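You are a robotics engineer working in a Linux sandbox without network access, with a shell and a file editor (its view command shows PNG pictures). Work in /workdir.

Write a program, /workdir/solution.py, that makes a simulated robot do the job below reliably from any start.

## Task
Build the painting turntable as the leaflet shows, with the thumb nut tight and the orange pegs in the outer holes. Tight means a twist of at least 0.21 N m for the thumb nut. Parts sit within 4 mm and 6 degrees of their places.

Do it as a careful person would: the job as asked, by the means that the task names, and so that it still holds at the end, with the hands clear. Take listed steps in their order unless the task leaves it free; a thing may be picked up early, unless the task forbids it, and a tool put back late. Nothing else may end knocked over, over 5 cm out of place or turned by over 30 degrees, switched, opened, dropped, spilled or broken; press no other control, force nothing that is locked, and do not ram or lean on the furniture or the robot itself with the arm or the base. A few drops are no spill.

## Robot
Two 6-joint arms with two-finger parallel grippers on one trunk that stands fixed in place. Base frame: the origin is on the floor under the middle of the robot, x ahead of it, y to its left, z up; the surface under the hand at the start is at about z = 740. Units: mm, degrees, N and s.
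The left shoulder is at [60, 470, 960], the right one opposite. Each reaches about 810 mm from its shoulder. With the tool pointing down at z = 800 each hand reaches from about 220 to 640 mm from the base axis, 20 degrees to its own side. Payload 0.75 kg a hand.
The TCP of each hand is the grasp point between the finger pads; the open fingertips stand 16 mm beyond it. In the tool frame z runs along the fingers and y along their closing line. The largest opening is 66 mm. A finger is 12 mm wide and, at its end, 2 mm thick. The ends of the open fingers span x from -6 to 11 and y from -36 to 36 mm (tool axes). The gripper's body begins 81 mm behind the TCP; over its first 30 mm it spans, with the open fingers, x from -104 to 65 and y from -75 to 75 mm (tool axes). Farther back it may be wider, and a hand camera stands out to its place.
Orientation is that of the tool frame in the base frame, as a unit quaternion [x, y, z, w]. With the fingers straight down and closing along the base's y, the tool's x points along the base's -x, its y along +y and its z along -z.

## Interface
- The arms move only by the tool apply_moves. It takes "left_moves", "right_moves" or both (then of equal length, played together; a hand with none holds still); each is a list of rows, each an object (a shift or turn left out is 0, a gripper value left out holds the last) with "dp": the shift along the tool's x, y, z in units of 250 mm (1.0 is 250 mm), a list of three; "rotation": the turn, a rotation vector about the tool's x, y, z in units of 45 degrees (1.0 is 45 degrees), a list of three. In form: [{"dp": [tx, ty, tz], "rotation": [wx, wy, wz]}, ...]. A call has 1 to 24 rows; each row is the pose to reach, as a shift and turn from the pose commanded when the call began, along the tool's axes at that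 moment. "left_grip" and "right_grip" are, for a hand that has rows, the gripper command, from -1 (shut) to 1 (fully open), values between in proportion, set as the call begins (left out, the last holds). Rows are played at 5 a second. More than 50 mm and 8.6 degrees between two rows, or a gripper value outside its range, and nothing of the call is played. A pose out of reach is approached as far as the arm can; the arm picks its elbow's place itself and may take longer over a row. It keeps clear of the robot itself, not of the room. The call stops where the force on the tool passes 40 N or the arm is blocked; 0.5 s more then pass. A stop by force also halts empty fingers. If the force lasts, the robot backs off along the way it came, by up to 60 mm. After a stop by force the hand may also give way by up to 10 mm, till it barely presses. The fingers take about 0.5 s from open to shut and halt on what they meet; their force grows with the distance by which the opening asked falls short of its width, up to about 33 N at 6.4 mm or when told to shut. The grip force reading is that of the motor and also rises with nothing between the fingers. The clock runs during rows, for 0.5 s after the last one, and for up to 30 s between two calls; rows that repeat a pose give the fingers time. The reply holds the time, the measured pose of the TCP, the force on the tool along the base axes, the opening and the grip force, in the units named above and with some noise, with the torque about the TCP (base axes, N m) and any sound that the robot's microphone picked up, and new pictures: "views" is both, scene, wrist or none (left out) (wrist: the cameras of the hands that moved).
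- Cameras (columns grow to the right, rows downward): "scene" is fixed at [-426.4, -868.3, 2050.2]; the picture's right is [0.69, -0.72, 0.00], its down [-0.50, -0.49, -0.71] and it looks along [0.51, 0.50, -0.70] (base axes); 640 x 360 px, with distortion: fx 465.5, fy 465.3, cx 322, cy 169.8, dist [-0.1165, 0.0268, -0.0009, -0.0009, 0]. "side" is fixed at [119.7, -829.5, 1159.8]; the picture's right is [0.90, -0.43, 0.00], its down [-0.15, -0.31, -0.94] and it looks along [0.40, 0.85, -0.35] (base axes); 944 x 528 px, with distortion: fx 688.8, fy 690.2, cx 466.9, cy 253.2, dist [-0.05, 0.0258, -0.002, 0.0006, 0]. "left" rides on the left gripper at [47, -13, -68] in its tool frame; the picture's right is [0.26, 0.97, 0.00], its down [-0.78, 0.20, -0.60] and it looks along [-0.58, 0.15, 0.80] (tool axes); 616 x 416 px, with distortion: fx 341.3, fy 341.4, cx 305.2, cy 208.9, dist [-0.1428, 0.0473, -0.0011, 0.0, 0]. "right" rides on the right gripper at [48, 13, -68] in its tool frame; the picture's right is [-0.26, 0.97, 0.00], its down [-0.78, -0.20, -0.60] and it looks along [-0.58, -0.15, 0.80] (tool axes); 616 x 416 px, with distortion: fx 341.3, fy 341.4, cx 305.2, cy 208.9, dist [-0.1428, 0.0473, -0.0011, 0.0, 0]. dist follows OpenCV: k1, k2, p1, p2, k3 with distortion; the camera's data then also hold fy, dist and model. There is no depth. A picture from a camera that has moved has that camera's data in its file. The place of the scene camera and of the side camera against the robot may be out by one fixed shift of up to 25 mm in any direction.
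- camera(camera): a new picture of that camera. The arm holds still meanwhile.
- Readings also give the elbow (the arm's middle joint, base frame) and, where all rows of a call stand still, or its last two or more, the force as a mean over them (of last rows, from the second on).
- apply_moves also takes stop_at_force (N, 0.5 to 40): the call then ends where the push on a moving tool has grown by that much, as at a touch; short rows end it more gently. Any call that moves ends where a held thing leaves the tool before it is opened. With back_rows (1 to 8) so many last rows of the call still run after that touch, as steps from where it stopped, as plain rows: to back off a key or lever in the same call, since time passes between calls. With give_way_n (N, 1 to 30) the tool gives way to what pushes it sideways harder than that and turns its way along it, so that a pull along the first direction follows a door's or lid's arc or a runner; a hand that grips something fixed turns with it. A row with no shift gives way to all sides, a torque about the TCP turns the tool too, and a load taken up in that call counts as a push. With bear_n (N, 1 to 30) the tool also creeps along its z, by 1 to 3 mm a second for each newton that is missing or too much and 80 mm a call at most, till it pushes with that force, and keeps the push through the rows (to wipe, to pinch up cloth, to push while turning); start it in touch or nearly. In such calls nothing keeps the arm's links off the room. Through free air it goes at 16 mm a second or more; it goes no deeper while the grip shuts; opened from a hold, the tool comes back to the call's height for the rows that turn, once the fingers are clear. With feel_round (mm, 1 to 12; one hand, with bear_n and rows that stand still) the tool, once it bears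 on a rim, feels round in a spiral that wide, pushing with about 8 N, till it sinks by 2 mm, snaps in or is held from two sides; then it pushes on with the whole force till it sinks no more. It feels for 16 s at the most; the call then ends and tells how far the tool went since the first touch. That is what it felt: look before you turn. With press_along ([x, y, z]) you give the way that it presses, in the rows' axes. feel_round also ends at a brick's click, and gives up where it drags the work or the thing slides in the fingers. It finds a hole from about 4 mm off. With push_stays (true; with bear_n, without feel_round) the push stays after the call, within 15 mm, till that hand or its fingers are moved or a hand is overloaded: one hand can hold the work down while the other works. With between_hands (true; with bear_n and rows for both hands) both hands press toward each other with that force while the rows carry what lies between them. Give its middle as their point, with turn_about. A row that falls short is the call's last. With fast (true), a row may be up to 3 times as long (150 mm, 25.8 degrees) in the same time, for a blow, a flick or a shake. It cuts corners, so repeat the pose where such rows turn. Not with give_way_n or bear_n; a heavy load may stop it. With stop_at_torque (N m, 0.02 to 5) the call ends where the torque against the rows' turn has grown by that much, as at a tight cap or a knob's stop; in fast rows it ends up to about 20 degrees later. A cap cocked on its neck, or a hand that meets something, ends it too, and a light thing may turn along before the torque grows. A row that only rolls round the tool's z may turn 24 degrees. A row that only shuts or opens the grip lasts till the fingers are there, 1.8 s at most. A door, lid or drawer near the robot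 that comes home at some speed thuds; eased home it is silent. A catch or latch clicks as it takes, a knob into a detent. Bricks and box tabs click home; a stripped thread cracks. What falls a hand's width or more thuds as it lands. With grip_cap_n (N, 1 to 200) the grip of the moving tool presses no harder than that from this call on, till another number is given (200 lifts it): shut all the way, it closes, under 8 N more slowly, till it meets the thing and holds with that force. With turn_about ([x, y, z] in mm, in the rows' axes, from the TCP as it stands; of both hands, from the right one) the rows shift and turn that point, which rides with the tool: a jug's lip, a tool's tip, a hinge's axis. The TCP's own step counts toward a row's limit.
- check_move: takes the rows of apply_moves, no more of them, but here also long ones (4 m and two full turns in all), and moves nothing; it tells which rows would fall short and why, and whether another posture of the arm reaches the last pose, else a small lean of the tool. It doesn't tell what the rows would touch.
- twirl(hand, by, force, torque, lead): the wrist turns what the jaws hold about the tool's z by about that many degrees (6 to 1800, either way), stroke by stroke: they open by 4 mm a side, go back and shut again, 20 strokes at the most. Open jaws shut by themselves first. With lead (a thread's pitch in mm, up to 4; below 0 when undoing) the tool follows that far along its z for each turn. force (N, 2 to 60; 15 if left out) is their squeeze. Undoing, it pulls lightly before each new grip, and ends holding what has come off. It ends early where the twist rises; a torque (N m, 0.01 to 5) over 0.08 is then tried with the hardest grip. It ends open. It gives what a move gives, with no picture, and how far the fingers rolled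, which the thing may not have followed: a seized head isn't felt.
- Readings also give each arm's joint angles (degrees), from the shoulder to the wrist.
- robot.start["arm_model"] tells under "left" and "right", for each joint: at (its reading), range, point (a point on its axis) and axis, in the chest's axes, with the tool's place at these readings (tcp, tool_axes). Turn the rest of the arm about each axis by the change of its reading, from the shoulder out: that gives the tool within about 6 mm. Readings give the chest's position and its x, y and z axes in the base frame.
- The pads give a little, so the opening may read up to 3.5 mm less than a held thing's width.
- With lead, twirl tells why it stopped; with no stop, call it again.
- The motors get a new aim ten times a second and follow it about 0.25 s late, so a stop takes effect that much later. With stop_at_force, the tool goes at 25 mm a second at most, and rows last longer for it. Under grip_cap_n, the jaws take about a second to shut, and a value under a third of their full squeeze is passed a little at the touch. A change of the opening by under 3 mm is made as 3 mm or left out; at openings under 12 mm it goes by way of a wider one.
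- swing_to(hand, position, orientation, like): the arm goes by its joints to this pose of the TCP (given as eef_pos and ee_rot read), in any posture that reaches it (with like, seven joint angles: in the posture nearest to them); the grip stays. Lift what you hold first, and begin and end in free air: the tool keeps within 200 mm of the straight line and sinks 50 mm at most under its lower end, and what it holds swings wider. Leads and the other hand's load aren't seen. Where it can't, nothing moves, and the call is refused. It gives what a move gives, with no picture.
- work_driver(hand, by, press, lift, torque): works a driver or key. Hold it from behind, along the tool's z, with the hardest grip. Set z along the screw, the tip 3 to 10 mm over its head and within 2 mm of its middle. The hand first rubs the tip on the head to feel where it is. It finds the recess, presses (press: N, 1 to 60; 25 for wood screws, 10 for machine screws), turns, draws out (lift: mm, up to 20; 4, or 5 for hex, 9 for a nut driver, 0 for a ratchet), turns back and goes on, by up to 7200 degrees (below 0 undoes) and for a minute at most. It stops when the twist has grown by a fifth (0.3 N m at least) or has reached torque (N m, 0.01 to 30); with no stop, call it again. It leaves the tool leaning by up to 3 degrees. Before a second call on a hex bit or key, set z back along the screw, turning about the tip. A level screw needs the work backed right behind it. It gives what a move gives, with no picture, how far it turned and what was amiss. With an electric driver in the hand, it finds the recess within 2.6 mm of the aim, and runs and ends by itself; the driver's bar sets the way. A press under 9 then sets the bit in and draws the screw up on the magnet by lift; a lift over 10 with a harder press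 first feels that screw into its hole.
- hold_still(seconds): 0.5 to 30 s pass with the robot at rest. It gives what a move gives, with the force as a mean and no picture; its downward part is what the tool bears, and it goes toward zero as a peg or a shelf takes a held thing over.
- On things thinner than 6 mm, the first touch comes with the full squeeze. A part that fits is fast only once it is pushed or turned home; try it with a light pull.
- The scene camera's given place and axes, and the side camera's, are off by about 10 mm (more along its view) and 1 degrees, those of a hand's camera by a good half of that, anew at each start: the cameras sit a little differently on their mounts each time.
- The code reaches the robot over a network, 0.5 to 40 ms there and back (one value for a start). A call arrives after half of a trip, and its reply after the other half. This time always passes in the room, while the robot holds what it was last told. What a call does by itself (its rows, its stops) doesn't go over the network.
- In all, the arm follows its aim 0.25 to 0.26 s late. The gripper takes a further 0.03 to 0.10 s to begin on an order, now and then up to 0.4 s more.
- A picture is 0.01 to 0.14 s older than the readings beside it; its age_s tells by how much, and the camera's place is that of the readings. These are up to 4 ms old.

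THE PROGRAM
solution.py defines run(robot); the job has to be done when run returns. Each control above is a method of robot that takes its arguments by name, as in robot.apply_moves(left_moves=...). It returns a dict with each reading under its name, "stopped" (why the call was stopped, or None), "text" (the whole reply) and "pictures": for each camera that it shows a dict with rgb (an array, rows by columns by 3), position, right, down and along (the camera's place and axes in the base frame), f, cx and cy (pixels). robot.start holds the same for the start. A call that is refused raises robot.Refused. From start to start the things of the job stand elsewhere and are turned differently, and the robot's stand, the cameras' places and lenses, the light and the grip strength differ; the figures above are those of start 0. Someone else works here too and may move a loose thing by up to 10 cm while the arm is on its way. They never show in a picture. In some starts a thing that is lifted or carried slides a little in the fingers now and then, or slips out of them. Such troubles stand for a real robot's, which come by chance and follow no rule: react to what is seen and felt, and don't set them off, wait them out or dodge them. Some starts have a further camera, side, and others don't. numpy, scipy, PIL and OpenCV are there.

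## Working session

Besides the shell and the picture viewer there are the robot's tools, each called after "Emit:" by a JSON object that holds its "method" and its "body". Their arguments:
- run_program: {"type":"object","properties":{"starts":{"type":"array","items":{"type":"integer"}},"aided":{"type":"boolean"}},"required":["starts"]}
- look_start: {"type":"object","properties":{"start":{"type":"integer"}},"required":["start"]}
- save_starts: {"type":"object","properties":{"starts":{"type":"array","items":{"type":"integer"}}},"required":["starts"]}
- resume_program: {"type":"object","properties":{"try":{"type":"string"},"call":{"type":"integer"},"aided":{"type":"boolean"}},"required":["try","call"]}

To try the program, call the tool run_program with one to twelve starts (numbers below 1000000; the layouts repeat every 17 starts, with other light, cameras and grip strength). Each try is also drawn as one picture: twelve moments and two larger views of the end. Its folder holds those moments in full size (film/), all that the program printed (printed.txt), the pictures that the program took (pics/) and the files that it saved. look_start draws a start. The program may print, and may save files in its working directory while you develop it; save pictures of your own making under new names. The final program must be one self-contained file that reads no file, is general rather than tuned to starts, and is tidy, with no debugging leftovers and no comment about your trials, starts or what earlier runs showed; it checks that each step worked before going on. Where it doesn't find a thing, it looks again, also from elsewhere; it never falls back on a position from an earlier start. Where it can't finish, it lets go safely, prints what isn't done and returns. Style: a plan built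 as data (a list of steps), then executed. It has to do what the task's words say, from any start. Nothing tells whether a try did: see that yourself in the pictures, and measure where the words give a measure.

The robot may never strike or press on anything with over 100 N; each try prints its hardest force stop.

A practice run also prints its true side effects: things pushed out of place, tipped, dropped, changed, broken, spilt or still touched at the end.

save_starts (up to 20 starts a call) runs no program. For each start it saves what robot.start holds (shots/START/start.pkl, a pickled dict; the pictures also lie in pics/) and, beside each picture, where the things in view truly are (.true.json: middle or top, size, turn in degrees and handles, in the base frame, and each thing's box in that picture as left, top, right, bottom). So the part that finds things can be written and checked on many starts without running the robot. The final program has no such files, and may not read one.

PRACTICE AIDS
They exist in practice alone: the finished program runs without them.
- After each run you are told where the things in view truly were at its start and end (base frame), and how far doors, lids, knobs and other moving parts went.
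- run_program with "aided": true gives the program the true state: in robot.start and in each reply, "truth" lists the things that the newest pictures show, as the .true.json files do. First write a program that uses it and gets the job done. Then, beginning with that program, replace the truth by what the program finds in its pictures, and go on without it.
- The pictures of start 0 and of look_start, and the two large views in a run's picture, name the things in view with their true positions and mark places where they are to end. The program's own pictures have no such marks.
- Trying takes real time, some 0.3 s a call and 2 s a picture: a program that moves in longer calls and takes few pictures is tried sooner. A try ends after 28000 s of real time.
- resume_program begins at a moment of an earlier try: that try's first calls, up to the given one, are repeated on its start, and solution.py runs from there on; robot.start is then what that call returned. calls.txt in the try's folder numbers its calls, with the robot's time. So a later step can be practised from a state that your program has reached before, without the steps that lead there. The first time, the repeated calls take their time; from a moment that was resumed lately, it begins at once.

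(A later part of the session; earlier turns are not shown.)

```bash
cd /workdir; cat src/a_geometry.py src/b_arm.py
```

```text
"""Builds the painting turntable with two arms and their hand cameras.

The hands first calibrate themselves on the white base. The base is then drawn
into the reach of both arms, each part is found, taken, measured in the hand and
set in its place in the leaflet's order, and the finished turntable is slid back.
Lengths are in mm, angles in degrees and poses are 4 x 4 matrices.
"""
import itertools
from dataclasses import dataclass
from functools import lru_cache

import cv2
import numpy as np
from scipy.spatial import ConvexHull
from scipy.spatial.transform import Rotation

TABLE = 740.0
UP = np.array([0.0, 0.0, 1.0])
norm = np.linalg.norm
inv = np.linalg.inv


class Trouble(Exception):
    """A step has not worked."""


# ---------------------------------------------------------------- geometry

def shift(x=0.0, y=0.0, z=0.0):
    pose = np.eye(4)
    pose[:3, 3] = x, y, z
    return pose


def turn(axis, degrees):
    """A turn about the x, y or z axis."""
    i, j = {'x': (1, 2), 'y': (2, 0), 'z': (0, 1)}[axis]
    c, s = np.cos(np.radians(degrees)), np.sin(np.radians(degrees))
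    pose = np.eye(4)
    pose[i, i], pose[i, j], pose[j, i], pose[j, j] = c, -s, s, c
    return pose


def motion(step):
    """The pose of a shift and a rotation vector, six numbers."""
    pose = shift(*step[:3])
    pose[:3, :3] = cv2.Rodrigues(np.radians(np.asarray(step[3:6], float)))[0]
    return pose


def step_of(pose):
    """The inverse of motion."""
    return np.r_[pose[:3, 3], Rotation.from_matrix(pose[:3, :3]).as_rotvec(degrees=True)]


def put(pose, points):
    return np.asarray(points, float) @ pose[:3, :3].T + pose[:3, 3]


def at(pose):
    return pose[:3, 3]


def unit(vectors):
    vectors = np.asarray(vectors, float)
    return vectors / np.maximum(norm(vectors, axis=-1, keepdims=True), 1e-9)


def bearing_of(vector):
    return np.degrees(np.arctan2(vector[1], vector[0]))


def yaw_of(pose):
    return bearing_of(pose[:3, 0])


def lean_of(pose):
    return np.degrees(np.arccos(np.clip(pose[2, 2], -1, 1)))


def wrap(degrees, period=360.0):
    return (degrees + period / 2) % period - period / 2


def lifted(pose, height):
    return shift(z=height) @ pose


def between(start, end, share):
    """The pose that lies this share of the straight way from start to end."""
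    return start @ motion(step_of(inv(start) @ end) * share)


def spread(half, step):
    """Values from -half to half, through 0, about a step apart."""
    count = int(np.ceil(half / step - 1e-9))
    return np.linspace(-half, half, 2 * count + 1)


DOWN = turn('y', 180)


# ---------------------------------------------------------------- the arms

UPPER_ARM = np.array([59.55, 0.0, 300.0])
FOREARM, HAND = 300.0, 199.75
JOINT_LOW = np.array([-170.0, -95.0, 29.0, -150.0, 16.0, -169.0])
JOINT_HIGH = np.array([170.0, 66.5, 168.0, 150.0, 120.0, 169.0])
STIFFNESS = np.array([0.75, 4.6, 4.0, 0.25, 1.5, 0.2])    # N m per degree
FRICTION = np.array([0.12, 0.7, 0.25, 0.05, 0.1, 0.1])    # degrees that a joint trails
SAG = np.array([0.0, 0.2, 0.0, 0.0, 0.0, 0.0])
RUN_UP = np.array([0.5, 1.6, 1.0, 0.8, 0.8, 0.8])
TIP = np.array([2.4, 0.0, 16.0])
WIDEST = 66.0


class Arm:
    """One arm: its kinematics, its calibration and its moves.

    Joint angles are kept as the motors read them; poses are true ones, that is
    with the calibrated offsets of the joints applied.
    """

    def __init__(self, robot, side):
        self.robot, self.side = robot, side
        start = robot.start
        self.shoulder = np.add(start['chest position'], start['arm_model'][side]['point'][1])
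        self.sign = 1 if side == 'left' else -1
        self.offsets = np.zeros(6)
        self.bias = -SAG
        self.white = np.full(3, 190.0)
        self.read(start)
        self.start_afresh()
        self.load = None
        self.mount = inv(self.chain(self.joints)[-1]) @ camera_pose(start['pictures'][side])

    def start_afresh(self):
        self.command, self.goal = self.joints.copy(), self.joints.copy()
        self.heading = np.zeros(6)

    def chain(self, joints):
        """The frames of the shoulder, the elbow, the wrist and the tool."""
        shoulder = shift(*self.shoulder) @ turn('z', joints[0]) @ turn('y', joints[1])
        elbow = shoulder @ shift(*UPPER_ARM) @ turn('y', joints[2])
        wrist = elbow @ shift(z=FOREARM) @ turn('z', joints[3]) @ turn('y', joints[4])
        return shoulder, elbow, wrist, wrist @ shift(z=HAND) @ turn('z', joints[5])

    def solve(self, pose):
        """The joint angles of a tool pose, elbow up; None where it is too far."""
        wrist = at(pose) - pose[:3, 2] * HAND - self.shoulder
        upper, crook = norm(UPPER_ARM), np.arctan2(UPPER_ARM[0], UPPER_ARM[2])
        cosine = (wrist @ wrist - upper ** 2 - FOREARM ** 2) / (2 * upper * FOREARM)
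        if cosine > 1:
            return None
        bend = np.arccos(cosine)
        rise = np.arctan2(norm(wrist[:2]), wrist[2])
        rise -= np.arctan2(FOREARM * np.sin(bend), upper + FOREARM * np.cos(bend))
        waist = bearing_of(wrist)
        rest = (turn('z', waist) @ turn('y', np.degrees(rise + bend))).T @ pose
        return np.array([waist, np.degrees(rise - crook), np.degrees(bend + crook),
                         bearing_of(rest[:2, 2]), lean_of(rest),
                         bearing_of([-rest[2, 0], rest[2, 1]])])

    def pose_at(self, joints):
        return self.chain(joints + self.offsets)[-1]

    def joints_for(self, pose, slack=0.0):
        """The motor angles of a true pose; None outside the working range."""
        joints = self.solve(pose)
        if joints is None:
            return None
        joints = joints - self.offsets
        inside = np.all(joints >= JOINT_LOW - slack) and np.all(joints <= JOINT_HIGH + slack)
        return joints if inside else None

    @property
    def pose(self):
        return self.pose_at(self.joints)

    def read(self, reply):
        pose = shift(*reply[self.side + '_eef_pos'])
        pose[:3, :3] = Rotation.from_quat(reply[self.side + '_ee_rot']).as_matrix()
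        self.joints = self.solve(pose)
        self.width = reply[self.side + '_gripper_width']
        self.force = np.array(reply.get(self.side + '_mean force', reply[self.side + '_force']))
        self.reply = reply

    def play(self, commands, **options):
        """Sends joint commands as rows of tool poses."""
        for first in range(0, len(commands), 24):
            part = commands[first:first + 24]
            back = inv(self.chain(self.command)[-1])
            steps = [step_of(back @ self.chain(joints)[-1]) for joints in part]
            rows = [{'dp': list(s[:3] / 250), 'rotation': list(s[3:] / 45)} for s in steps]
            self.read(self.robot.apply_moves(**{self.side + '_moves': rows}, **options))
            self.command = part[-1]
            if self.reply['stopped'] or any('out of reach' in key for key in self.reply):
                self.start_afresh()
                raise Trouble('the %s arm was stopped' % self.side)

    def rows_to(self, start, end, pace):
        """Joint commands from start to end, no more than pace mm apart."""
        for count in itertools.count(1):
            rows = np.linspace(start, end, count + 1)
            poses = [self.chain(joints)[-1] for joints in rows]
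            steps = np.array([step_of(inv(a) @ b) for a, b in zip(poses, poses[1:])])
            if (norm(steps[:, :3], axis=1).max() <= pace
                    and norm(steps[:, 3:], axis=1).max() <= min(8.0, pace / 4)):
                return list(rows[1:])

    def aim(self, goal, noticed):
        """The command for a goal: it leads each joint by what that joint trails."""
        self.heading = np.where(np.abs(goal - self.goal) > noticed, np.sign(goal - self.goal), self.heading)
        self.goal = goal
        return goal + self.bias + self.heading * FRICTION

    def follow(self, waypoints, paces):
        rows = [self.command]
        for joints, pace in zip(waypoints, paces):
            rows += self.rows_to(rows[-1], self.aim(joints, 0.25), pace)
            rows.append(rows[-1])
        self.play(rows[1:])

    def needed(self, pose):
        joints = self.joints_for(pose, slack=1.5)
        if joints is None:
            raise Trouble('a place is out of the reach of the %s arm' % self.side)
        return joints

    def yielding(self, force):
        """How far the commands must lead the soft joints to push with this force."""
        levers = [(at(self.pose_at(self.joints + 0.1 * nudge)) - at(self.pose)) / np.radians(0.1)
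                  for nudge in np.eye(6)]
        return np.array(levers) @ force / 1000 / STIFFNESS

    def steer(self, pose, learn=0.0, force=(0, 0, 0), pace=6.0):
        """A short straight move, with a push on top; a share of its miss is made up from then on."""
        command = self.aim(self.needed(pose), 0.05) + self.yielding(force)
        self.play(self.rows_to(self.command, command, pace), give_way_n=30)
        self.bias = self.bias + learn * (self.goal - self.joints)
        trace(self, pose, learn, force)  # dbg

    def peck(self, pose, clear=0.0, learn=0.0):
        """Comes straight down on a pose, after a run-up that is done clear mm above it.

        The joints stick and slip on small corrections, but trail alike after like moves.
        """
        heights = np.linspace(clear + 10, 0, int(np.ceil(clear / 5)) + 3)
        path = [self.needed(lifted(pose, height)) for height in heights]
        self.goal, self.heading = path[-1], np.where(path[-1] - path[-2] < -0.015, -1.0, 1.0)
        back = 0.4 * (path[0] - path[1]) - self.heading * RUN_UP
        rows = [joints + self.bias + self.heading * FRICTION
                for joints in [path[0] + back] * 2 + [path[0] + back / 2] + path]
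        self.play(self.rows_to(self.command, rows[0], 12.0) + rows[1:], give_way_n=30)
        self.bias = self.bias + learn * (self.goal - self.joints)
        trace(self, pose, learn, 0)  # dbg

    def tug(self, pose):
        """Adds the way to a pose to the command, so that the pull grows until something gives."""
        self.play(self.rows_to(self.command, self.command + self.needed(pose) - self.joints, 6.0), give_way_n=30)

    def relax(self):
        """Stops pushing."""
        self.goal, self.heading = self.joints.copy(), np.zeros(6)
        self.steer(self.pose, pace=8.0)

    def miss(self, pose, point=TIP):
        return put(self.pose, point) - put(pose, point)

    def settle(self, pose, within=0.6, point=TIP):
        """Pecks until a point that rides with the tool comes down near enough its place."""
        for learn in (0.9, 0.6, 0.5, 0.4, 0.4):
            self.peck(pose, learn=learn)
            if learn < 0.9 and norm(self.miss(pose, point) * (1, 1, 0.4)) < within:
                break

    def grip(self, width):
        self.play([self.command] * 3, **{self.side + '_grip': float(np.clip(2 * width / WIDEST - 1, -1, 1))})

    def look(self):
        self.play([self.command], views='wrist')
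        return Picture(self)
```

```bash
cd /workdir; cat src/c_shapes.py src/d_picture.py
```

```text
# ---------------------------------------------------------------- shapes

MOST_FACES = 18
FAR = 30.0


def solid(corners):
    """The face planes of a convex body, padded to one length."""
    planes = np.unique(ConvexHull(corners).equations.round(5), axis=0)
    return planes[np.arange(MOST_FACES) % len(planes)]


def cuboid(xs, ys, zs):
    return np.array(list(itertools.product(xs, ys, zs)), float)


def ring(radius, z, count, x=0.0, y=0.0):
    angles = np.arange(count) * 2 * np.pi / count
    return np.c_[x + radius * np.cos(angles), y + radius * np.sin(angles), np.full(count, z)]


def distance_to(solids, points):
    """For each point, about how far it lies outside the nearest of the solids."""
    return (solids[..., :3] @ points.T + solids[..., 3:]).max(1).min(0)


class Shape:
    """A rigid thing: convex solids, edges that a camera sees, and coloured spots."""

    def __init__(self, name, colour=None, spacing=2.0):
        self.name, self.colour, self.spacing = name, colour, spacing
        self.solids = np.zeros((0, MOST_FACES, 4))
        self.skin = np.zeros((0, 3))
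        self.edges = np.zeros((0, 7))
        self.spots = np.zeros((0, 3))
        self.drums = []

    def body(self, corners):
        self.solids = np.r_[self.solids, [solid(corners)]]
        self.skin = np.r_[self.skin, corners]

    def samples(self, a, b, weight):
        a, b = np.array(a, float), np.array(b, float)
        count = max(1, round(norm(b - a) / self.spacing))
        points = a + (b - a) * (np.arange(count)[:, None] + 0.5) / count
        return np.c_[points, np.tile(np.r_[unit(b - a), weight], (count, 1))]

    def line(self, a, b, weight=1.0):
        self.edges = np.r_[self.edges, self.samples(a, b, weight)]

    def loop(self, corners, weight=1.0):
        for a, b in zip(corners, np.roll(corners, -1, 0)):
            self.line(a, b, weight)

    def rectangle(self, xs, ys, z, weight=1.0):
        self.loop(cuboid(xs, ys, [z])[[0, 1, 3, 2]], weight)

    def circle(self, radius, z, x=0.0, y=0.0, weight=1.0):
        count = max(10, round(2 * np.pi * radius / self.spacing))
        tangents = np.cross(UP, ring(1, 0, count))
        self.edges = np.r_[self.edges, np.c_[ring(radius, z, count, x, y), tangents,
                                             np.full(count, weight)]]

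    def block(self, xs, ys, zs, top=1.0, sides=0.5, bottom=0.5):
        self.body(cuboid(xs, ys, zs))
        self.rectangle(xs, ys, zs[1], top)
        self.rectangle(xs, ys, zs[0], bottom)
        for x, y in itertools.product(xs, ys):
            self.line((x, y, zs[0]), (x, y, zs[1]), sides)

    def drum(self, radius, zs, top=1.0, sides=1.0, bottom=1.0):
        self.body(np.r_[ring(radius, zs[0], 16), ring(radius, zs[1], 16)])
        self.circle(radius, zs[1], weight=top)
        self.circle(radius, zs[0], weight=bottom)
        self.drums.append((radius, zs, sides))

    def paint(self, *points):
        self.spots = np.vstack([self.spots, *points])

    def outline(self, eye):
        """The edge samples as seen from the eye: point, direction and weight."""
        edges = [self.edges]
        for radius, zs, weight in self.drums:
            if norm(eye[:2]) > 1.5 * radius:
                half = np.degrees(np.arccos(radius / norm(eye[:2])))
                for angle in bearing_of(eye) + np.array([half, -half]):
                    ends = put(turn('z', angle), cuboid([radius], [0], zs))
                    edges.append(self.samples(*ends, weight))
        edges = np.vstack(edges)
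        return edges[edges[:, 6] > 0]

    @property
    def size(self):
        return np.ptp(self.skin[:, :2], axis=0).max()

    def solids_at(self, pose):
        return self.solids @ inv(pose)

    def points_at(self, pose):
        return put(pose, np.r_[self.skin, self.edges[:, :3]])

    def gap_to(self, points):
        """How near these points, given in its own axes, come to it; FAR at the most."""
        near = np.all((points > self.skin.min(0) - FAR) & (points < self.skin.max(0) + FAR), axis=1)
        return min(distance_to(self.solids, points[near]).min(), FAR) if near.any() else FAR


BASE_HEIGHT, SOCKETS, PIN_HEIGHT = 28.0, 100.0, 29.0
HUB_BODY, HUB_HEIGHT = 26.0, 48.0
ARM_HEIGHT, OUTER_HOLE = 12.0, 72.0
PEG_PIN, PEG_COLLAR, PEG_HEIGHT = 10.0, 16.0, 33.0
NUT_HEIGHT = 14.0
POST_HEIGHT = 96.0
PANEL_HALF, PANEL_HEIGHT = 94.0, 80.0
STRIP_HEIGHT = 17.0


def base_shape():
    """Its origin is the middle of the top face; the other parts' is at the bottom."""
    shape = Shape('base', 'grey', 5.0)
    shape.block((-120, 120), (-120, 120), (-BASE_HEIGHT, 0), sides=0, bottom=0.2)
    for x, y in itertools.product((-SOCKETS, SOCKETS), repeat=2):
        shape.rectangle((x - 12, x + 12), (y - 12, y + 12), 0)
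    shape.spacing = 2.0
    shape.drum(4.9, (0, PIN_HEIGHT - 3), top=0, bottom=0.5)
    return shape


def bearing_shape():
    shape = Shape('bearing', 'red')
    shape.drum(15, (0, 9), top=0.5, sides=0.2, bottom=0.2)
    shape.circle(12.5, 9)
    shape.circle(8, 9)
    shape.paint(ring(10.3, 9, 20))
    return shape


def hub_shape():
    shape = Shape('hub', 'grey', 2.5)
    shape.drum(29, (0, HUB_BODY), sides=0.2, bottom=0.2)
    shape.spacing = 2.0
    shape.drum(4, (HUB_BODY, HUB_HEIGHT), top=0.3, sides=0.7, bottom=0.5)
    for x, y in itertools.product((-16, 16), repeat=2):
        shape.block((x - 4, x + 4), (y - 4, y + 4), (HUB_BODY, HUB_BODY + 8), 0.6, 0.6, 0.6)
    shape.paint(ring(26, HUB_BODY, 20), ring(12, HUB_BODY, 8))
    return shape


def cross_arm_shape():
    """With its notch up."""
    shape = Shape('cross arm', 'wood', 3.0)
    for sign in (-1, 1):
        xs = sorted((sign * 11.3, sign * 85))
        shape.block(xs, (-11, 11), (0, ARM_HEIGHT), top=0, sides=0.4, bottom=0)
        shape.line((sign * 11.3, -11, ARM_HEIGHT), (sign * 11.3, 11, ARM_HEIGHT), 0.6)
        for z in (0, ARM_HEIGHT):
            shape.line((sign * 85, -11, z), (sign * 85, 11, z))
            shape.circle(3.6, z, sign * 46, weight=0.8)
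            shape.circle(3.6, z, sign * OUTER_HOLE, weight=0.8)
            shape.paint(cuboid(sign * np.array([18, 28, 36, 55, 63, 81]), (-7, 7), [z]))
        shape.line((-85, sign * 11, 0), (85, sign * 11, 0))
        for y in (-11, 11):
            shape.line((xs[0], y, ARM_HEIGHT), (xs[1], y, ARM_HEIGHT))
    shape.block((-11.3, 11.3), (-11, 11), (0, 6), top=0.4, sides=0, bottom=0)
    shape.circle(4.6, 0)
    shape.circle(4.6, 6, weight=0.6)
    return shape


def nut_shape():
    shape = Shape('thumb nut', 'black')
    shape.drum(15, (0, NUT_HEIGHT), top=0.8)
    shape.circle(4.2, NUT_HEIGHT, weight=0.4)
    shape.circle(4.2, 0, weight=0.4)
    shape.paint(ring(11, NUT_HEIGHT, 14), ring(11, 0, 14), ring(15, NUT_HEIGHT / 2, 14))
    return shape


def peg_shape():
    shape = Shape('peg', 'orange', 1.5)
    shape.drum(2.9, (0, PEG_PIN), top=0, sides=0.7, bottom=0.3)
    shape.drum(9, (PEG_PIN, PEG_COLLAR), top=0.7)
    shape.drum(6.5, (PEG_COLLAR, PEG_HEIGHT), bottom=0.3)
    shape.paint(ring(4, PEG_HEIGHT, 6), ring(9, 13, 10), ring(7.7, PEG_COLLAR, 8),
                ring(6.5, 21, 8), ring(6.5, 29, 8))
    return shape


def strip_shape():
    shape = Shape('peg strip', 'wood', 4.0)
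    shape.block((-95, 95), (-20, 20), (0, STRIP_HEIGHT))
    for x in (-67.5, -22.5, 22.5, 67.5):
        shape.circle(3.6, STRIP_HEIGHT, x, weight=0.5)
    shape.paint(cuboid(np.linspace(-88, 88, 9), (-15, 15), [STRIP_HEIGHT]))
    return shape


def post_shape():
    shape = Shape('post', 'grey', 1.8)
    shape.body(cuboid((-10, 10), (-10, 10), (0, POST_HEIGHT)))
    side = [(10, -10, 0), (10, -2.3, 0), (5, -2.3, 0), (5, 2.3, 0), (10, 2.3, 0)]
    section = np.vstack([put(turn('z', angle), side) for angle in (0, 90, 180, 270)])
    shape.loop(section + UP * POST_HEIGHT)
    shape.loop(section, 0.6)
    shape.spacing = 5.0
    for x, y, _ in section[np.abs(section).max(1) > 9]:
        shape.line((x, y, 0), (x, y, POST_HEIGHT), 0.7)
    shape.paint(*[cuboid((-r, r), (-r, r), (0, POST_HEIGHT)) for r in (2, 5, 8)])
    return shape


def panel_shape():
    shape = Shape('panel', 'blue', 4.0)
    shape.body(cuboid((-PANEL_HALF, PANEL_HALF), (-1.5, 1.5), (0, PANEL_HEIGHT)))
    for y in (-1.5, 1.5):
        for z, weight in ((0, 0.15), (PANEL_HEIGHT, 1.0)):
            shape.line((4 - PANEL_HALF, y, z), (PANEL_HALF - 4, y, z), weight)
        for x in (-PANEL_HALF, PANEL_HALF):
            shape.line((x, y, 4), (x, y, PANEL_HEIGHT - 4), 0.7)
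    shape.paint(cuboid(np.linspace(-88, 88, 9), (-1.5, 1.5), (20, 50, 75)))
    return shape


def leaflet_shape():
    """Its origin is the middle of the sheet's lower edge."""
    shape = Shape('leaflet', 'grey', 8.0)
    foot, top = cuboid([0], (-210, 210), [0]), cuboid([148.5], (210, -210), [257.2])
    shape.loop(np.r_[foot, top])
    shape.body(np.r_[foot, top, top * (1, 1, 0)])
    return shape


def block_shape(name, xs, ys, zs, spacing):
    shape = Shape(name, spacing=spacing)
    shape.block(xs, ys, zs)
    return shape


def finger_pieces(width, side):
    """The corners of the convex pieces of one finger, in the tool's axes."""
    sections = [((-2.5, 7.5), (-0.2, 1.3), 15.8), ((-10, 11.9), (1.8, 10.4), -5),
                ((-21, 18), (4.5, 23.5), -34), ((-30, 28), (6, 30), -50),
                ((-22, 22), (6, 30), -76)]
    slices = [cuboid(xs, side * (np.array(ys) + width / 2), [z]) for xs, ys, z in sections]
    return [np.r_[a, b] for a, b in zip(slices, slices[1:])]


def fingertips_shape(width):
    shape = Shape('fingertips', spacing=1.2)
    for side in (-1, 1):
        outline = np.array([(-13.4, 2.9, -15), (-2.4, -0.2, 15.8), (7.5, -0.2, 15.8),
                            (7.5, 1.2, 15.8), (11.7, 10.3, -5)])
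        outline[:, 1] = side * (outline[:, 1] + width / 2)
        for a, b, weight in zip(outline, outline[1:], (0.3, 2.0, 0.0, 0.6)):
            shape.line(a, b, weight)
    return shape


@lru_cache(None)
def hand_shape(width):
    """The fingers, the rail, both camera housings and the wrist."""
    shape = Shape('hand', spacing=7.0)
    pieces = finger_pieces(width, -1) + finger_pieces(width, 1)
    pieces += [cuboid((-24, 24), (-77, 77), (-100, -76)), cuboid((20, 65), (-24, 24), (-95, -72)),
               cuboid((-118, -40), (-26, 26), (-140, -97)), cuboid((-40, 40), (-40, 40), (-230, -100))]
    for corners in pieces:
        shape.body(corners)
        for i, j in itertools.combinations(range(8), 2):
            if i ^ j in (1, 2, 4):
                shape.line(corners[i], corners[j])
    return shape


BASE, BEARING, HUB, CROSS_ARM = base_shape(), bearing_shape(), hub_shape(), cross_arm_shape()
NUT, PEG, STRIP, POST, PANEL = nut_shape(), peg_shape(), strip_shape(), post_shape(), panel_shape()
LEAFLET = leaflet_shape()
RACK = block_shape('rack', (-72, 72), (-73, 73), (0, 28), 12.0)
STAND = block_shape('robot stand', (-300, 178), (-700, 700), (0, 98), 500.0)
NO_SOLIDS = np.zeros((0, MOST_FACES, 4))


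# ---------------------------------------------------------------- pictures

COLOUR_MIX = np.array([[0.33, 0.34, 0.33], [0.8, -0.8, 0.0], [0.0, -0.6, 0.6]], np.float32)

# The ranges of log(red / green), log(blue / green) and brightness, against the base's white.
COLOURS = {
    'red': ((0.6, 9), (-0.45, 0.3), (0.2, 9)),
    'orange': ((0.5, 9), (-9, -0.4), (0.15, 9)),
    'wood': ((0.05, 0.58), (-9, -0.17), (0.2, 9)),
    'grey': ((-0.1, 0.12), (-0.08, 0.2), (0.2, 9)),
    'black': ((-0.16, 0.3), (-0.3, 0.4), (-1, 0.33)),
    'blue': ((-9, -0.05), (0.18, 9), (0.0, 9)),
}


def camera_pose(picture):
    u, _, v = np.linalg.svd(np.array([picture['right'], picture['down'], picture['along']]).T)
    pose = shift(*picture['position'])
    pose[:3, :3] = u @ v
    return pose


def sample(image, pixels):
    """The image at these pixels, given as rows by columns by 2; 0 outside it."""
    pixels = np.asarray(pixels, np.float32)
    return cv2.remap(image, pixels[..., 0], pixels[..., 1], cv2.INTER_LINEAR)


def cover(mask, pixels):
    """Clears the convex patch of a mask that these pixels span."""
    cv2.fillConvexPoly(mask, cv2.convexHull(np.clip(pixels, -9999, 9999).round().astype(np.int32)), 0)


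class Picture:
    """A picture of a hand camera, with the arm's state when it was taken."""

    def __init__(self, arm):
        data = arm.reply['pictures'][arm.side]
        self.arm, self.joints, self.width = arm, arm.joints.copy(), arm.width
        self.rgb = np.ascontiguousarray(data['rgb'])
        self.focal = np.array([data['f'], data.get('fy', data['f'])])
        self.centre = np.array([data['cx'], data['cy']])
        self.distortion = data.get('dist', np.zeros(5))
        self.place()

    def place(self, hide_fingers=True):
        """Sets the camera's pose and the fingers' mask from the calibration."""
        self.tool = self.arm.pose_at(self.joints)
        self.pose = self.tool @ self.arm.mount
        Picture.grain.cache_clear()
        free = np.ones(self.rgb.shape[:2], np.uint8)
        if hide_fingers:
            for side in (-1, 1):
                for corners in finger_pieces(self.width, side)[:3]:
                    cover(free, self.project(put(self.tool, corners), reach=1.1))
        self.free = cv2.erode(free, np.ones((5, 5)), borderValue=0)

    def project(self, points, reach=2.0):
        local = (points - at(self.pose)) @ self.pose[:3, :3]
        flat = local[..., :2] / np.maximum(local[..., 2:], 3.0)
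        x, y = flat[..., 0], flat[..., 1]
        k1, k2, p1, p2, _ = self.distortion
        r = np.minimum(x * x + y * y, reach)
        skew = np.stack([2 * p1 * x * y + p2 * (r + 2 * x * x),
                         2 * p2 * x * y + p1 * (r + 2 * y * y)], -1)
        flat = flat * (1 + k1 * r + k2 * r * r)[..., None] + skew * (r < reach)[..., None]
        return flat * self.focal + self.centre

    def scale(self, point):
        """Pixels to the mm at this point."""
        return self.focal[0] / max(norm(point - at(self.pose)), 30.0)

    def in_view(self, points):
        return sample(self.free, self.project(points)[None])[0] > 0

    def unblocked(self, points, solids):
        """Whether the camera's ray to each point misses all the solids."""
        if not len(solids):
            return np.ones(len(points), bool)
        eye = at(self.pose)
        outside = (solids[..., :3] @ eye + solids[..., 3] + 0.3)[..., None]
        slope = solids[..., :3] @ (points - eye).T
        share = -outside / np.where(np.abs(slope) < 1e-9, 1e-9, slope)
        enters = np.where(slope < 0, share, 0).max(1)
        leaves = np.where(slope >= 0, share, 1).min(1)
        return ~(enters < np.minimum(leaves, 1)).any(0)

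    @lru_cache(6)
    def mixed(self):
        return cv2.GaussianBlur(self.rgb.astype(np.float32) @ COLOUR_MIX.T, (0, 0), 0.6)

    @lru_cache(16)
    def grain(self, blur):
        """How clear an edge is at each pixel, times (cos, sin) of twice its direction."""
        if blur:
            return cv2.GaussianBlur(self.grain(0), (0, 0), blur) * np.float32(0.8 + 0.4 * blur)
        level = 8 * (self.mixed()[..., :1] + 25)
        gx, gy = cv2.Sobel(self.mixed(), -1, 1, 0) / level, cv2.Sobel(self.mixed(), -1, 0, 1) / level
        total = np.ones(3, np.float32)
        xx, yy, xy = (gx * gx) @ total, (gy * gy) @ total, (gx * gy) @ total
        return np.dstack([xx - yy, 2 * xy]) * (self.free / (xx + yy + 0.05 ** 2))[..., None]

    @lru_cache(24)
    def colour(self, name):
        """How well each pixel has the named colour, from 0 to 1."""
        smooth = cv2.GaussianBlur(self.rgb, (0, 0), 0.8)
        red, green, blue = cv2.split(smooth / self.arm.white.astype(np.float32) + 0.02)
        measures = np.log(red / green), np.log(blue / green), np.maximum(np.maximum(red, green), blue)
        share = self.free.astype(np.float32)
        for values, (low, high), soft in zip(measures, COLOURS[name], (0.08, 0.08, 0.1)):
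            share *= np.clip(0.5 + np.minimum(values - low, high - values) / soft, 0, 1)
        if name == 'grey':
            share[smooth.min(2) > 235] = 1
        return share

    def edge_near(self, pixels, normals, reach):
        """How far along each normal the best edge lies, and whether there is one."""
        steps = np.arange(-reach - 1.5, reach + 1.6, 0.5)
        lines = pixels[:, None] + steps[:, None] * normals[:, None]
        along = normals[:, None, ::-1] * (1, -1)
        profile = sum(sample(self.mixed(), lines + k * along) for k in (-1, 0, 1)) / 3
        change = norm(profile[:, 4:] - profile[:, :-4], axis=2)
        clear = (change / (profile[:, 2:-2, 0] + 25))[:, 1:-1]
        before, here, after = change[:, :-2], change[:, 1:-1], change[:, 2:]
        peak = (here >= before) & (here > after) & (here > 5) & (clear > 0.06)
        peak &= sample(self.free, lines[:, 3:-3]) > 0
        steps = steps[3:-3]
        merit = peak * np.sqrt(np.minimum(clear, 0.6)) * np.exp(-(steps / reach) ** 2)
        best = np.arange(len(pixels)), merit.argmax(1)
        bend = np.minimum(before[best] - 2 * here[best] + after[best], -1e-6)
        return steps[best[1]] + 0.25 * (before[best] - after[best]) / bend, merit[best] > 0


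class Sight:
    """What one picture can show of a shape at a pose, and how that shifts with the pose."""

    def __init__(self, picture, shape, pose, others=NO_SOLIDS):
        self.picture, self.shape = picture, shape
        edges = shape.outline(put(inv(pose), at(picture.pose)))
        points = put(pose, np.r_[edges[:, :3], shape.spots])
        seen = picture.unblocked(points, shape.solids_at(pose))
        self.whole = edges[seen[:len(edges)], 6].sum()
        seen &= picture.in_view(points)
        if seen.any():
            seen[seen] = picture.unblocked(points[seen], others)
        self.edges, self.spots = edges[seen[:len(edges)]], shape.spots[seen[len(edges):]]
        self.weights = self.edges[:, 6]

    def trace(self, points, pose, pivot):
        """The points' pixels, and their change with a small step in the pivot's axes."""
        points = put(pose, points)
        moved = self.picture.project(points + 0.1 * np.r_[[[0, 0, 0]], pivot[:3, :3].T][:, None])
        slopes = (moved[1:] - moved[0]).transpose(1, 2, 0) / 0.1
        turns = np.radians(np.cross(put(inv(pivot), points)[:, None], slopes))
        return moved[0], np.concatenate([slopes, turns], 2)

    def trace_edges(self, pose, pivot):
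        pixels, slopes = self.trace(self.edges[:, :3], pose, pivot)
        along = np.einsum('nij,nj->ni', slopes[..., :3], self.edges[:, 3:6] @ (inv(pivot) @ pose)[:3, :3].T)
        return pixels, unit(along[:, ::-1] * (1, -1)), slopes


@dataclass
class Fit:
    pose: np.ndarray
    match: float          # the share of the visible edges that were found where expected
    seen: float           # the share of the edges that the best picture could show
    tint: float           # how well the spots have the shape's colour
    certainty: np.ndarray  # the information matrix of a step in the pivot's axes

    def good(self, match=0.5, seen=0.2, tint=0.4):
        return self.match >= match and self.seen >= seen and self.tint >= tint


def grid(**halves):
    """Steps on a grid; each named axis has its half range and spacing."""
    axes = [spread(*halves[name]) if name in halves else [0.0]
            for name in ('x', 'y', 'z', 'rx', 'ry', 'rz')]
    return np.array(list(itertools.product(*axes)))


def seek(shape, poses, pictures, steps, fineness, others=NO_SOLIDS, pivot=None):
    """The best of the poses, each tried with all the small steps, and its score."""
    best = -np.inf, poses[0]
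    for pose in poses:
        frame = shift(*at(pose)) if pivot is None else pivot
        lines, spots, weight, count = np.zeros(len(steps)), np.zeros(len(steps)), 15.0, 3.0
        for picture in pictures:
            sight = Sight(picture, shape, pose, others)
            if len(sight.edges) < 5:
                continue
            blur = 2.0 ** np.clip(round(np.log2(0.6 * fineness * picture.scale(at(pose)))), 0, 3)
            pixels, normals, slopes = sight.trace_edges(pose, frame)
            wanted = np.c_[normals[:, 0] ** 2 - normals[:, 1] ** 2, 2 * normals.prod(1)]
            grain = sample(picture.grain(blur), pixels + np.tensordot(steps, slopes, (1, 2)))
            lines += np.minimum((grain * wanted).sum(2), 0.8) @ sight.weights
            weight += sight.weights.sum()
            if len(sight.spots):
                pixels, slopes = sight.trace(sight.spots, pose, frame)
                spots += sample(picture.colour(shape.colour),
                                pixels + np.tensordot(steps, slopes, (1, 2))).sum(1)
                count += len(pixels)
        scores = lines / weight + 0.5 * spots / count
        if scores.max() > best[0]:
            best = scores.max(), frame @ motion(steps[scores.argmax()]) @ inv(frame) @ pose
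    return best[1], best[0]


def refine(views, pose, doubt, others=NO_SOLIDS, pivot=None, reach=2.0):
    """Draws a pose onto the edges in the views, which are pairs of picture and shape.

    doubt is how far the pose may be out along and about the pivot's axes; reach is
    how far, in mm, the edges are first looked for.
    """
    pivot = shift(*at(pose)) if pivot is None else pivot
    prior, step, start = np.diag(1 / np.square(doubt)), np.zeros(6), pose
    for share in (1.0, 0.7, 0.5, 0.3, 0.0, 0.0):
        if share in (1.0, 0.3):
            sights = [Sight(picture, shape, pose, others) for picture, shape in views]
            sights = [sight for sight in sights if len(sight.edges) >= 5]
        if not sights:
            return Fit(start, 0.0, 0.0, 0.0, np.zeros((6, 6)))
        found = []
        for sight in sights:
            pixels, normals, slopes = sight.trace_edges(pose, pivot)
            span = round(max(2.0, share * reach * sight.picture.scale(at(pivot))))
            offsets, there = sight.picture.edge_near(pixels, normals, span)
            found.append(np.c_[np.einsum('ni,nij->nj', normals, slopes), offsets,
                               there * sight.weights, np.full(len(pixels), 0.4 * span)])
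        rows, offsets, weights, width = np.split(np.vstack(found), [6, 7, 8], 1)
        change = np.zeros(6)
        for _ in range(4):
            misses = offsets - rows @ change[:, None]
            weighted = rows * weights / (1 + (misses / width) ** 2) ** 2
            certainty = weighted.T @ rows
            change = np.linalg.solve(certainty + prior, weighted.T @ offsets[:, 0] - prior @ step)
        step += change
        pose = pivot @ motion(step) @ inv(pivot) @ start
    tints = [sample(s.picture.colour(s.shape.colour), s.picture.project(put(pose, s.spots))[None])[0]
             for s in sights if len(s.spots)]
    return Fit(pose, weights[np.abs(misses) < 1.2].sum() / sum(s.weights.sum() for s in sights),
               max(s.weights.sum() / s.whole for s in sights),
               np.concatenate(tints).mean() if tints else 1.0, certainty)
```

```bash
cd /workdir; cat src/e_calibration.py src/f_finding.py
```

```text
# ---------------------------------------------------------------- calibration

def carried(pose):
    """Takes a small step in a frame at this pose to the same step in the outer axes."""
    turned = pose[:3, :3]
    lever = np.radians(np.cross(at(pose), turned.T).T)
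    return np.block([[turned, lever], [np.zeros((3, 3)), turned]])


class Calibration:
    """Finds each joint's offset and each camera's mount from the fingers and the base."""

    JOINT_DOUBT = [1.2, 1.0, 1.0, 2.5, 2.5, 2.5]
    MOUNT_DOUBT = [7.0, 7.0, 7.0, 0.8, 0.8, 0.8]
    BASE_DOUBT = [60.0, 60.0, 2.0, 6.0]
    STRAY = np.array([0.35, 0.35, 0.35, 0.06, 0.06, 0.06])

    def __init__(self, arms):
        self.arms = arms
        self.given = [arm.mount.copy() for arm in arms]
        self.values = np.zeros(12 * len(arms))
        self.doubts = np.tile(self.JOINT_DOUBT + self.MOUNT_DOUBT, len(arms))
        self.places = []
        self.sightings = {}

    def new_place(self, pose):
        """The base stands somewhere else from now on."""
        self.places.append(shift(*pose[:2, 3], TABLE + BASE_HEIGHT) @ turn('z', yaw_of(pose)))
        self.values = np.r_[self.values, np.zeros(4)]
        self.doubts = np.r_[self.doubts, self.BASE_DOUBT]

    def base(self, place=-1, values=None):
        values = (self.values if values is None else values)[12 * len(self.arms):].reshape(-1, 4)
        return shift(*values[place, :3]) @ self.places[place] @ turn('z', values[place, 3])

    def note(self, key, picture, place, fit, stray):
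        """Keeps where the camera was against the base (or the fingers: place None)."""
        to_camera = carried(inv(picture.pose) @ fit.pose)
        spread_ = to_camera @ inv(fit.certainty + 1e-3 * np.eye(6)) @ to_camera.T
        weight = np.linalg.cholesky(inv(spread_ + np.diag(stray ** 2))).T
        self.sightings[key] = (self.arms.index(picture.arm), picture.joints, place,
                               inv(picture.pose) @ fit.pose, weight)

    def see_fingers(self, pictures):
        arm = pictures[0].arm
        for picture in pictures:
            picture.place(hide_fingers=False)
            picture.pose = arm.mount.copy()
        pose = np.eye(4)
        if arm.side not in self.sightings:
            shape, first = fingertips_shape(pictures[0].width), pictures[:1]
            for half, fineness in ((21.0, 1.5), (3.0, 0.5)):
                steps = grid(x=(half, fineness), y=(half, fineness))
                depths = [shift(z=z) @ pose for z in spread(half, 2 * fineness)]
                pose, _ = seek(shape, depths, first, steps, fineness, pivot=np.eye(4))
        views = [(picture, fingertips_shape(picture.width)) for picture in pictures]
        fit = refine(views, pose, [3, 3, 3, 1, 0.5, 1.5], pivot=pose, reach=1.5)
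        if fit.match > 0.5:
            self.note(arm.side, pictures[0], None, fit, np.array([0.1, 0.1, 0.1, 0.05, 0.05, 0.05]))
            self.solve()
        for picture in pictures:
            picture.place()
        return fit.match > 0.5

    def see_base(self, picture, swing):
        """Fits the base, which may seem to be out by this many degrees."""
        picture.place()
        pose = self.base()
        while swing > 0.5:
            fineness = max(swing / 12, 0.2)
            steps = grid(rx=(swing, fineness), ry=(swing, fineness))
            middle = shift(*at(pose))
            depths = [between(middle, shift(*at(picture.pose)), share) @ inv(middle) @ pose @ turn('z', yaw)
                      for share in spread(swing / 250, 0.02) for yaw in spread(swing / 2, 2.0)]
            pose, _ = seek(BASE, depths, [picture], steps, 5 * fineness, pivot=picture.pose)
            doubt = [10, 10, 10, swing / 2, swing / 2, swing / 2]
            pose = refine([(picture, BASE)], pose, doubt, pivot=pose, reach=10 * fineness).pose
            swing /= 4
        fit = refine([(picture, BASE)], pose, [5, 5, 5, 2, 2, 2], pivot=pose, reach=2.5)
        self.sightings.pop(tuple(picture.joints), None)
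        if fit.good(0.6, 0.25):
            self.note(tuple(picture.joints), picture, len(self.places) - 1, fit, self.STRAY)
            self.solve()
        return fit

    def agrees(self, picture):
        misses = dict(zip(self.sightings, self.misses(self.values)))
        return norm(misses.get(tuple(picture.joints), np.inf)) < 6.5

    def see_white(self, pictures):
        points = put(self.base(), cuboid(spread(75, 30), spread(75, 30), [0]))
        colours = [sample(picture.rgb, picture.project(points[picture.in_view(points)])[None])[0]
                   for picture in pictures if picture.in_view(points).any()]
        colours = np.vstack(colours).astype(float)
        colours = colours[colours.max(1) <= np.percentile(colours.max(1), 40)]
        pictures[0].arm.white = colours.mean(0) * 1.05

    def misses(self, values):
        result = []
        for index, joints, place, seen, weight in self.sightings.values():
            own = values[12 * index:12 * index + 12]
            camera = self.given[index] @ motion(own[6:])
            if place is not None:
                tool = self.arms[index].chain(joints + own[:6])[-1]
                camera = inv(self.base(place, values)) @ tool @ camera
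            result.append(weight @ step_of(seen @ camera))
        return np.array(result)

    def solve(self):
        for _ in range(2):
            misses = self.misses(self.values)
            slopes = np.stack([(self.misses(self.values + 0.01 * nudge) - misses) / 0.01
                               for nudge in np.eye(len(self.values))], 2)
            change = np.zeros(len(self.values))
            for tolerance in (1e6, 100, 30, 10, 4, 4):
                trust = 1 / (1 + np.square(misses + slopes @ change).mean(1) / tolerance)
                normal = np.einsum('n,nij,nik->jk', trust, slopes, slopes) + np.diag(self.doubts ** -2)
                pull = np.einsum('n,nij,ni->j', trust, slopes, misses) + self.values / self.doubts ** 2
                change = -np.linalg.solve(normal, pull)
            self.values = self.values + change
        for arm, given, own in zip(self.arms, self.given, np.split(self.values, [12, 24])):
            arm.offsets, arm.mount = own[:6], given @ motion(own[6:])


# ---------------------------------------------------------------- the parts

def turns(period, step):
    return [turn('z', angle) for angle in np.arange(0, period, step)]


@dataclass(eq=False)
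class Kind:
    """How parts of one kind are found and held."""
    shape: Shape
    count: int
    side: str          # the arm on whose side they lie
    top: float         # the height at which their colour shows from above
    patch: tuple       # the length and width of that patch
    stances: list      # the ways in which one may rest on the table under the patch
    alike: list = ()   # the turns after which it is the same
    width: float = 0   # between the fingers
    spots: list = ()   # where the fingertips may come down to, facing along y


AS_IS = [np.eye(4)]
ROUND = turns(360, 15)
FLIPPED = shift(z=ARM_HEIGHT) @ turn('x', 180)
PEG_LYING = shift(z=8.9) @ turn('y', 98.5) @ shift(z=-PEG_HEIGHT / 2)

STRIPS = Kind(STRIP, 1, 'right', STRIP_HEIGHT, (190, 40), AS_IS)
CROSS_ARMS = Kind(CROSS_ARM, 2, 'right', ARM_HEIGHT, (170, 22), AS_IS + [FLIPPED],
                  turns(360, 180), 22, [side @ shift(-34, 0, 2.5) for side in AS_IS + [FLIPPED]])
HUBS = Kind(HUB, 1, 'right', HUB_BODY, (58, 58), turns(90, 10),
            turns(360, 90), 58, [yaw @ shift(z=10) for yaw in turns(90, 15)])
BEARINGS = Kind(BEARING, 1, 'right', 9, (25, 25), AS_IS, ROUND, 30, [shift(z=1.5)])
NUTS = Kind(NUT, 1, 'right', NUT_HEIGHT, (30, 30), AS_IS, ROUND, 30, [shift(z=3)])
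PEGS = Kind(PEG, 4, 'right', 20, (18, 18),
            AS_IS + [shift(z=7)] + [yaw @ PEG_LYING for yaw in turns(360, 20)],
            ROUND, 13, [shift(z=PEG_COLLAR + 2.5)])
PANELS = Kind(PANEL, 4, 'left', 8 + PANEL_HEIGHT, (188, 5), [shift(z=8)],
              turns(360, 180), 3, [shift(z=PANEL_HEIGHT - 25)])
POSTS = Kind(POST, 4, 'left', POST_HEIGHT, (20, 20), turns(90, 10),
             turns(360, 90), 20, [shift(z=POST_HEIGHT - 25)])
KINDS = {kind.shape: kind for kind in (STRIPS, CROSS_ARMS, HUBS, BEARINGS, NUTS, PEGS, PANELS, POSTS)}


@dataclass(eq=False)
class Thing:
    shape: Shape
    pose: np.ndarray
    fitted: bool = False

    @property
    def kind(self):
        return KINDS[self.shape]

    @property
    def middle(self):
        return put(self.pose, (self.shape.skin.min(0) + self.shape.skin.max(0)) / 2)


class Bench:
    """What is known to stand on the table."""

    def __init__(self):
        self.base = Thing(BASE, shift(550, 0, TABLE + BASE_HEIGHT), fitted=True)
        self.things = [self.base, Thing(STAND, shift(z=TABLE))]

    def loose(self, shape):
        return [thing for thing in self.things if thing.shape is shape and not thing.fitted]

    def fitted(self, shape):
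        return [thing for thing in self.things if thing.shape is shape and thing.fitted]

    def move_base(self, pose):
        change = pose @ inv(self.base.pose)
        for thing in self.things:
            if thing.fitted:
                thing.pose = change @ thing.pose

    def solids(self, *without):
        """All that can hide a thing from a camera."""
        return np.vstack([NO_SOLIDS] + [thing.shape.solids_at(thing.pose) for thing in self.things
                                        if thing not in without and thing.shape not in (RACK, STAND)])

    def clearance(self, shape, pose, without=()):
        """How near a shape at this pose comes to the things on the table."""
        gap = FAR
        for thing in self.things:
            if thing not in without:
                relative = inv(thing.pose) @ pose
                gap = min(gap, thing.shape.gap_to(shape.points_at(relative)),
                          shape.gap_to(thing.shape.points_at(inv(relative))))
        return gap


# ---------------------------------------------------------------- finding things

CELL = 2.0
AREAS = {'right': ((200, 840), (-560, 170)), 'left': ((200, 860), (90, 560))}


def patch_filter(patch, yaw):
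    """Answers to a patch of this size and turn that stands out from its surroundings."""
    offsets = np.arange(-(patch[0] // 4) - 6, patch[0] // 4 + 7) * CELL
    x, y, _ = np.abs(put(turn('z', -yaw), cuboid(offsets, offsets, [0]))).T
    outside = np.hypot(x, y) - patch[0] / 2
    if patch[0] != patch[1]:
        outside = np.maximum(x - patch[0] / 2, y - patch[1] / 2)
    inner, rim = outside <= 0, (outside > 2) & (outside < 10)
    return np.float32(inner / inner.sum() - rim / rim.sum()).reshape(len(offsets), -1)


def candidates(kind, pictures, known):
    """The likeliest places of a kind, from its colour as seen from above."""
    xs, ys = [np.arange(*span, CELL) for span in AREAS[kind.side]]
    points = np.dstack(np.meshgrid(xs, ys, [TABLE + kind.top], indexing='ij'))
    total, weight = 0.0, 0.05
    for picture in pictures:
        unexplained = np.ones_like(picture.free)
        for thing in known:
            if thing.shape.colour == kind.shape.colour and thing.shape is not kind.shape:
                cover(unexplained, picture.project(thing.shape.points_at(thing.pose)))
        pixels = picture.project(points)
        sharpness = (300 / norm(points - at(picture.pose), axis=2)) ** 4
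        sharpness *= sample(cv2.erode(unexplained, np.ones((5, 5))), pixels)
        total = total + sharpness * sample(picture.colour(kind.shape.colour), pixels)
        weight = weight + sharpness * sample(picture.free, pixels)
    plan = np.float32(total / weight)
    yaws = [0] if kind.patch[0] == kind.patch[1] else np.arange(0, 180, min(4, kind.patch[1] / 2))
    best, best_yaw = np.full(plan.shape, -1.0), np.zeros(plan.shape)
    for yaw in yaws:
        answer = cv2.filter2D(plan, -1, patch_filter(kind.patch, yaw))
        best_yaw[answer > best] = yaw
        best = np.maximum(best, answer)
    for _ in range(kind.count + 4):
        cell = np.unravel_index(best.argmax(), best.shape)
        if best[cell] < 0.1:
            return
        place = shift(*points[cell][:2], TABLE) @ turn('z', best_yaw[cell])
        local = np.abs(put(inv(place), points))
        best[(local[..., 0] < kind.patch[0] / 2 + 8) & (local[..., 1] < kind.patch[1] / 2 + 8)] = -1
        yield place


def best_views(shape, pose, pictures, others, count=4):
    def worth(picture):
        sight = Sight(picture, shape, pose, others)
        return sight.weights.sum() / max(sight.whole, 1) * picture.scale(at(pose))
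    return sorted(pictures, key=worth, reverse=True)[:count]


RESTING = [3, 3, 1, 0.01, 0.01, 5]


def examine(shape, stances, pictures, others, half, swing=4.0, doubt=RESTING):
    """The best fit of a resting thing within half mm and swing degrees of one of the stances."""
    def steps(pose, half, swing, fineness):
        if shape in (BEARING, NUT, PEG) and abs(pose[2, 2]) > 0.9:
            swing = 0.0
        return grid(x=(half, fineness), y=(half, fineness), rz=(swing, 100 / shape.size * fineness))

    pictures = best_views(shape, stances[0], pictures, others)
    rough = sorted((seek(shape, [pose], pictures, steps(pose, half, swing, 2.0), 2.0, others)
                    for pose in stances), key=lambda found: -found[1])
    fits = []
    for pose, score in rough[:3]:
        if score > 0.8 * rough[0][1] or not fits:
            pose, _ = seek(shape, [pose], pictures, steps(pose, 3, 500 / shape.size, 1.0), 1.0, others)
            fits.append(refine([(picture, shape) for picture in pictures], pose, doubt, others, reach=1.5))
    return max(fits, key=lambda fit: (fit.match + 0.3 * fit.tint) * min(1, fit.seen / 0.4))


def find(kind, pictures, bench):
    """Adds the missing parts of a kind to the bench; returns places that may hide more."""
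    doubtful = []
    for place in candidates(kind, pictures, bench.things):
        known = [thing for thing in bench.things if thing.shape is kind.shape]
        if len(known) == kind.count:
            break
        spot = at(place) + UP * (kind.top - 2)
        if any(thing.shape.gap_to(put(inv(thing.pose), [spot])) < 6 for thing in known):
            continue
        others = bench.solids()
        stances = [place @ stance for stance in kind.stances]
        stances = [pose for pose in stances if distance_to(others, Thing(kind.shape, pose).middle[None]) > 0]
        if stances:
            swing = 4.0 if kind.patch[0] != kind.patch[1] else 0.0
            fit = examine(kind.shape, stances, pictures, others, 8.0, swing)
            thing = Thing(kind.shape, fit.pose)
            note('  find', kind.shape.name, fit)  # dbg
            if fit.good(0.56, 0.3, 0.3) and all(norm(thing.middle - other.middle) > 14 for other in known):
                bench.things.append(thing)
            elif fit.tint > 0.3:
                doubtful.append((fit.match + 0.3 * fit.tint, spot))
    return [spot for _, spot in sorted(doubtful, key=lambda entry: -entry[0])]


def find_leaflet(pictures, bench):
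    middle = shift(165, 0, 6 - BASE_HEIGHT) @ bench.base.pose
    pictures = best_views(LEAFLET, middle, pictures, bench.solids(), 6)
    pose, _ = seek(LEAFLET, [shift(y=y) @ middle for y in spread(100, 50)], pictures,
                   grid(x=(48, 4), y=(28, 4), rz=(9, 1.5)), 4.0, bench.solids())
    return refine([(picture, LEAFLET) for picture in pictures], pose, [5, 5, 1, 0.01, 1, 3],
                  bench.solids(), reach=5.0)
```

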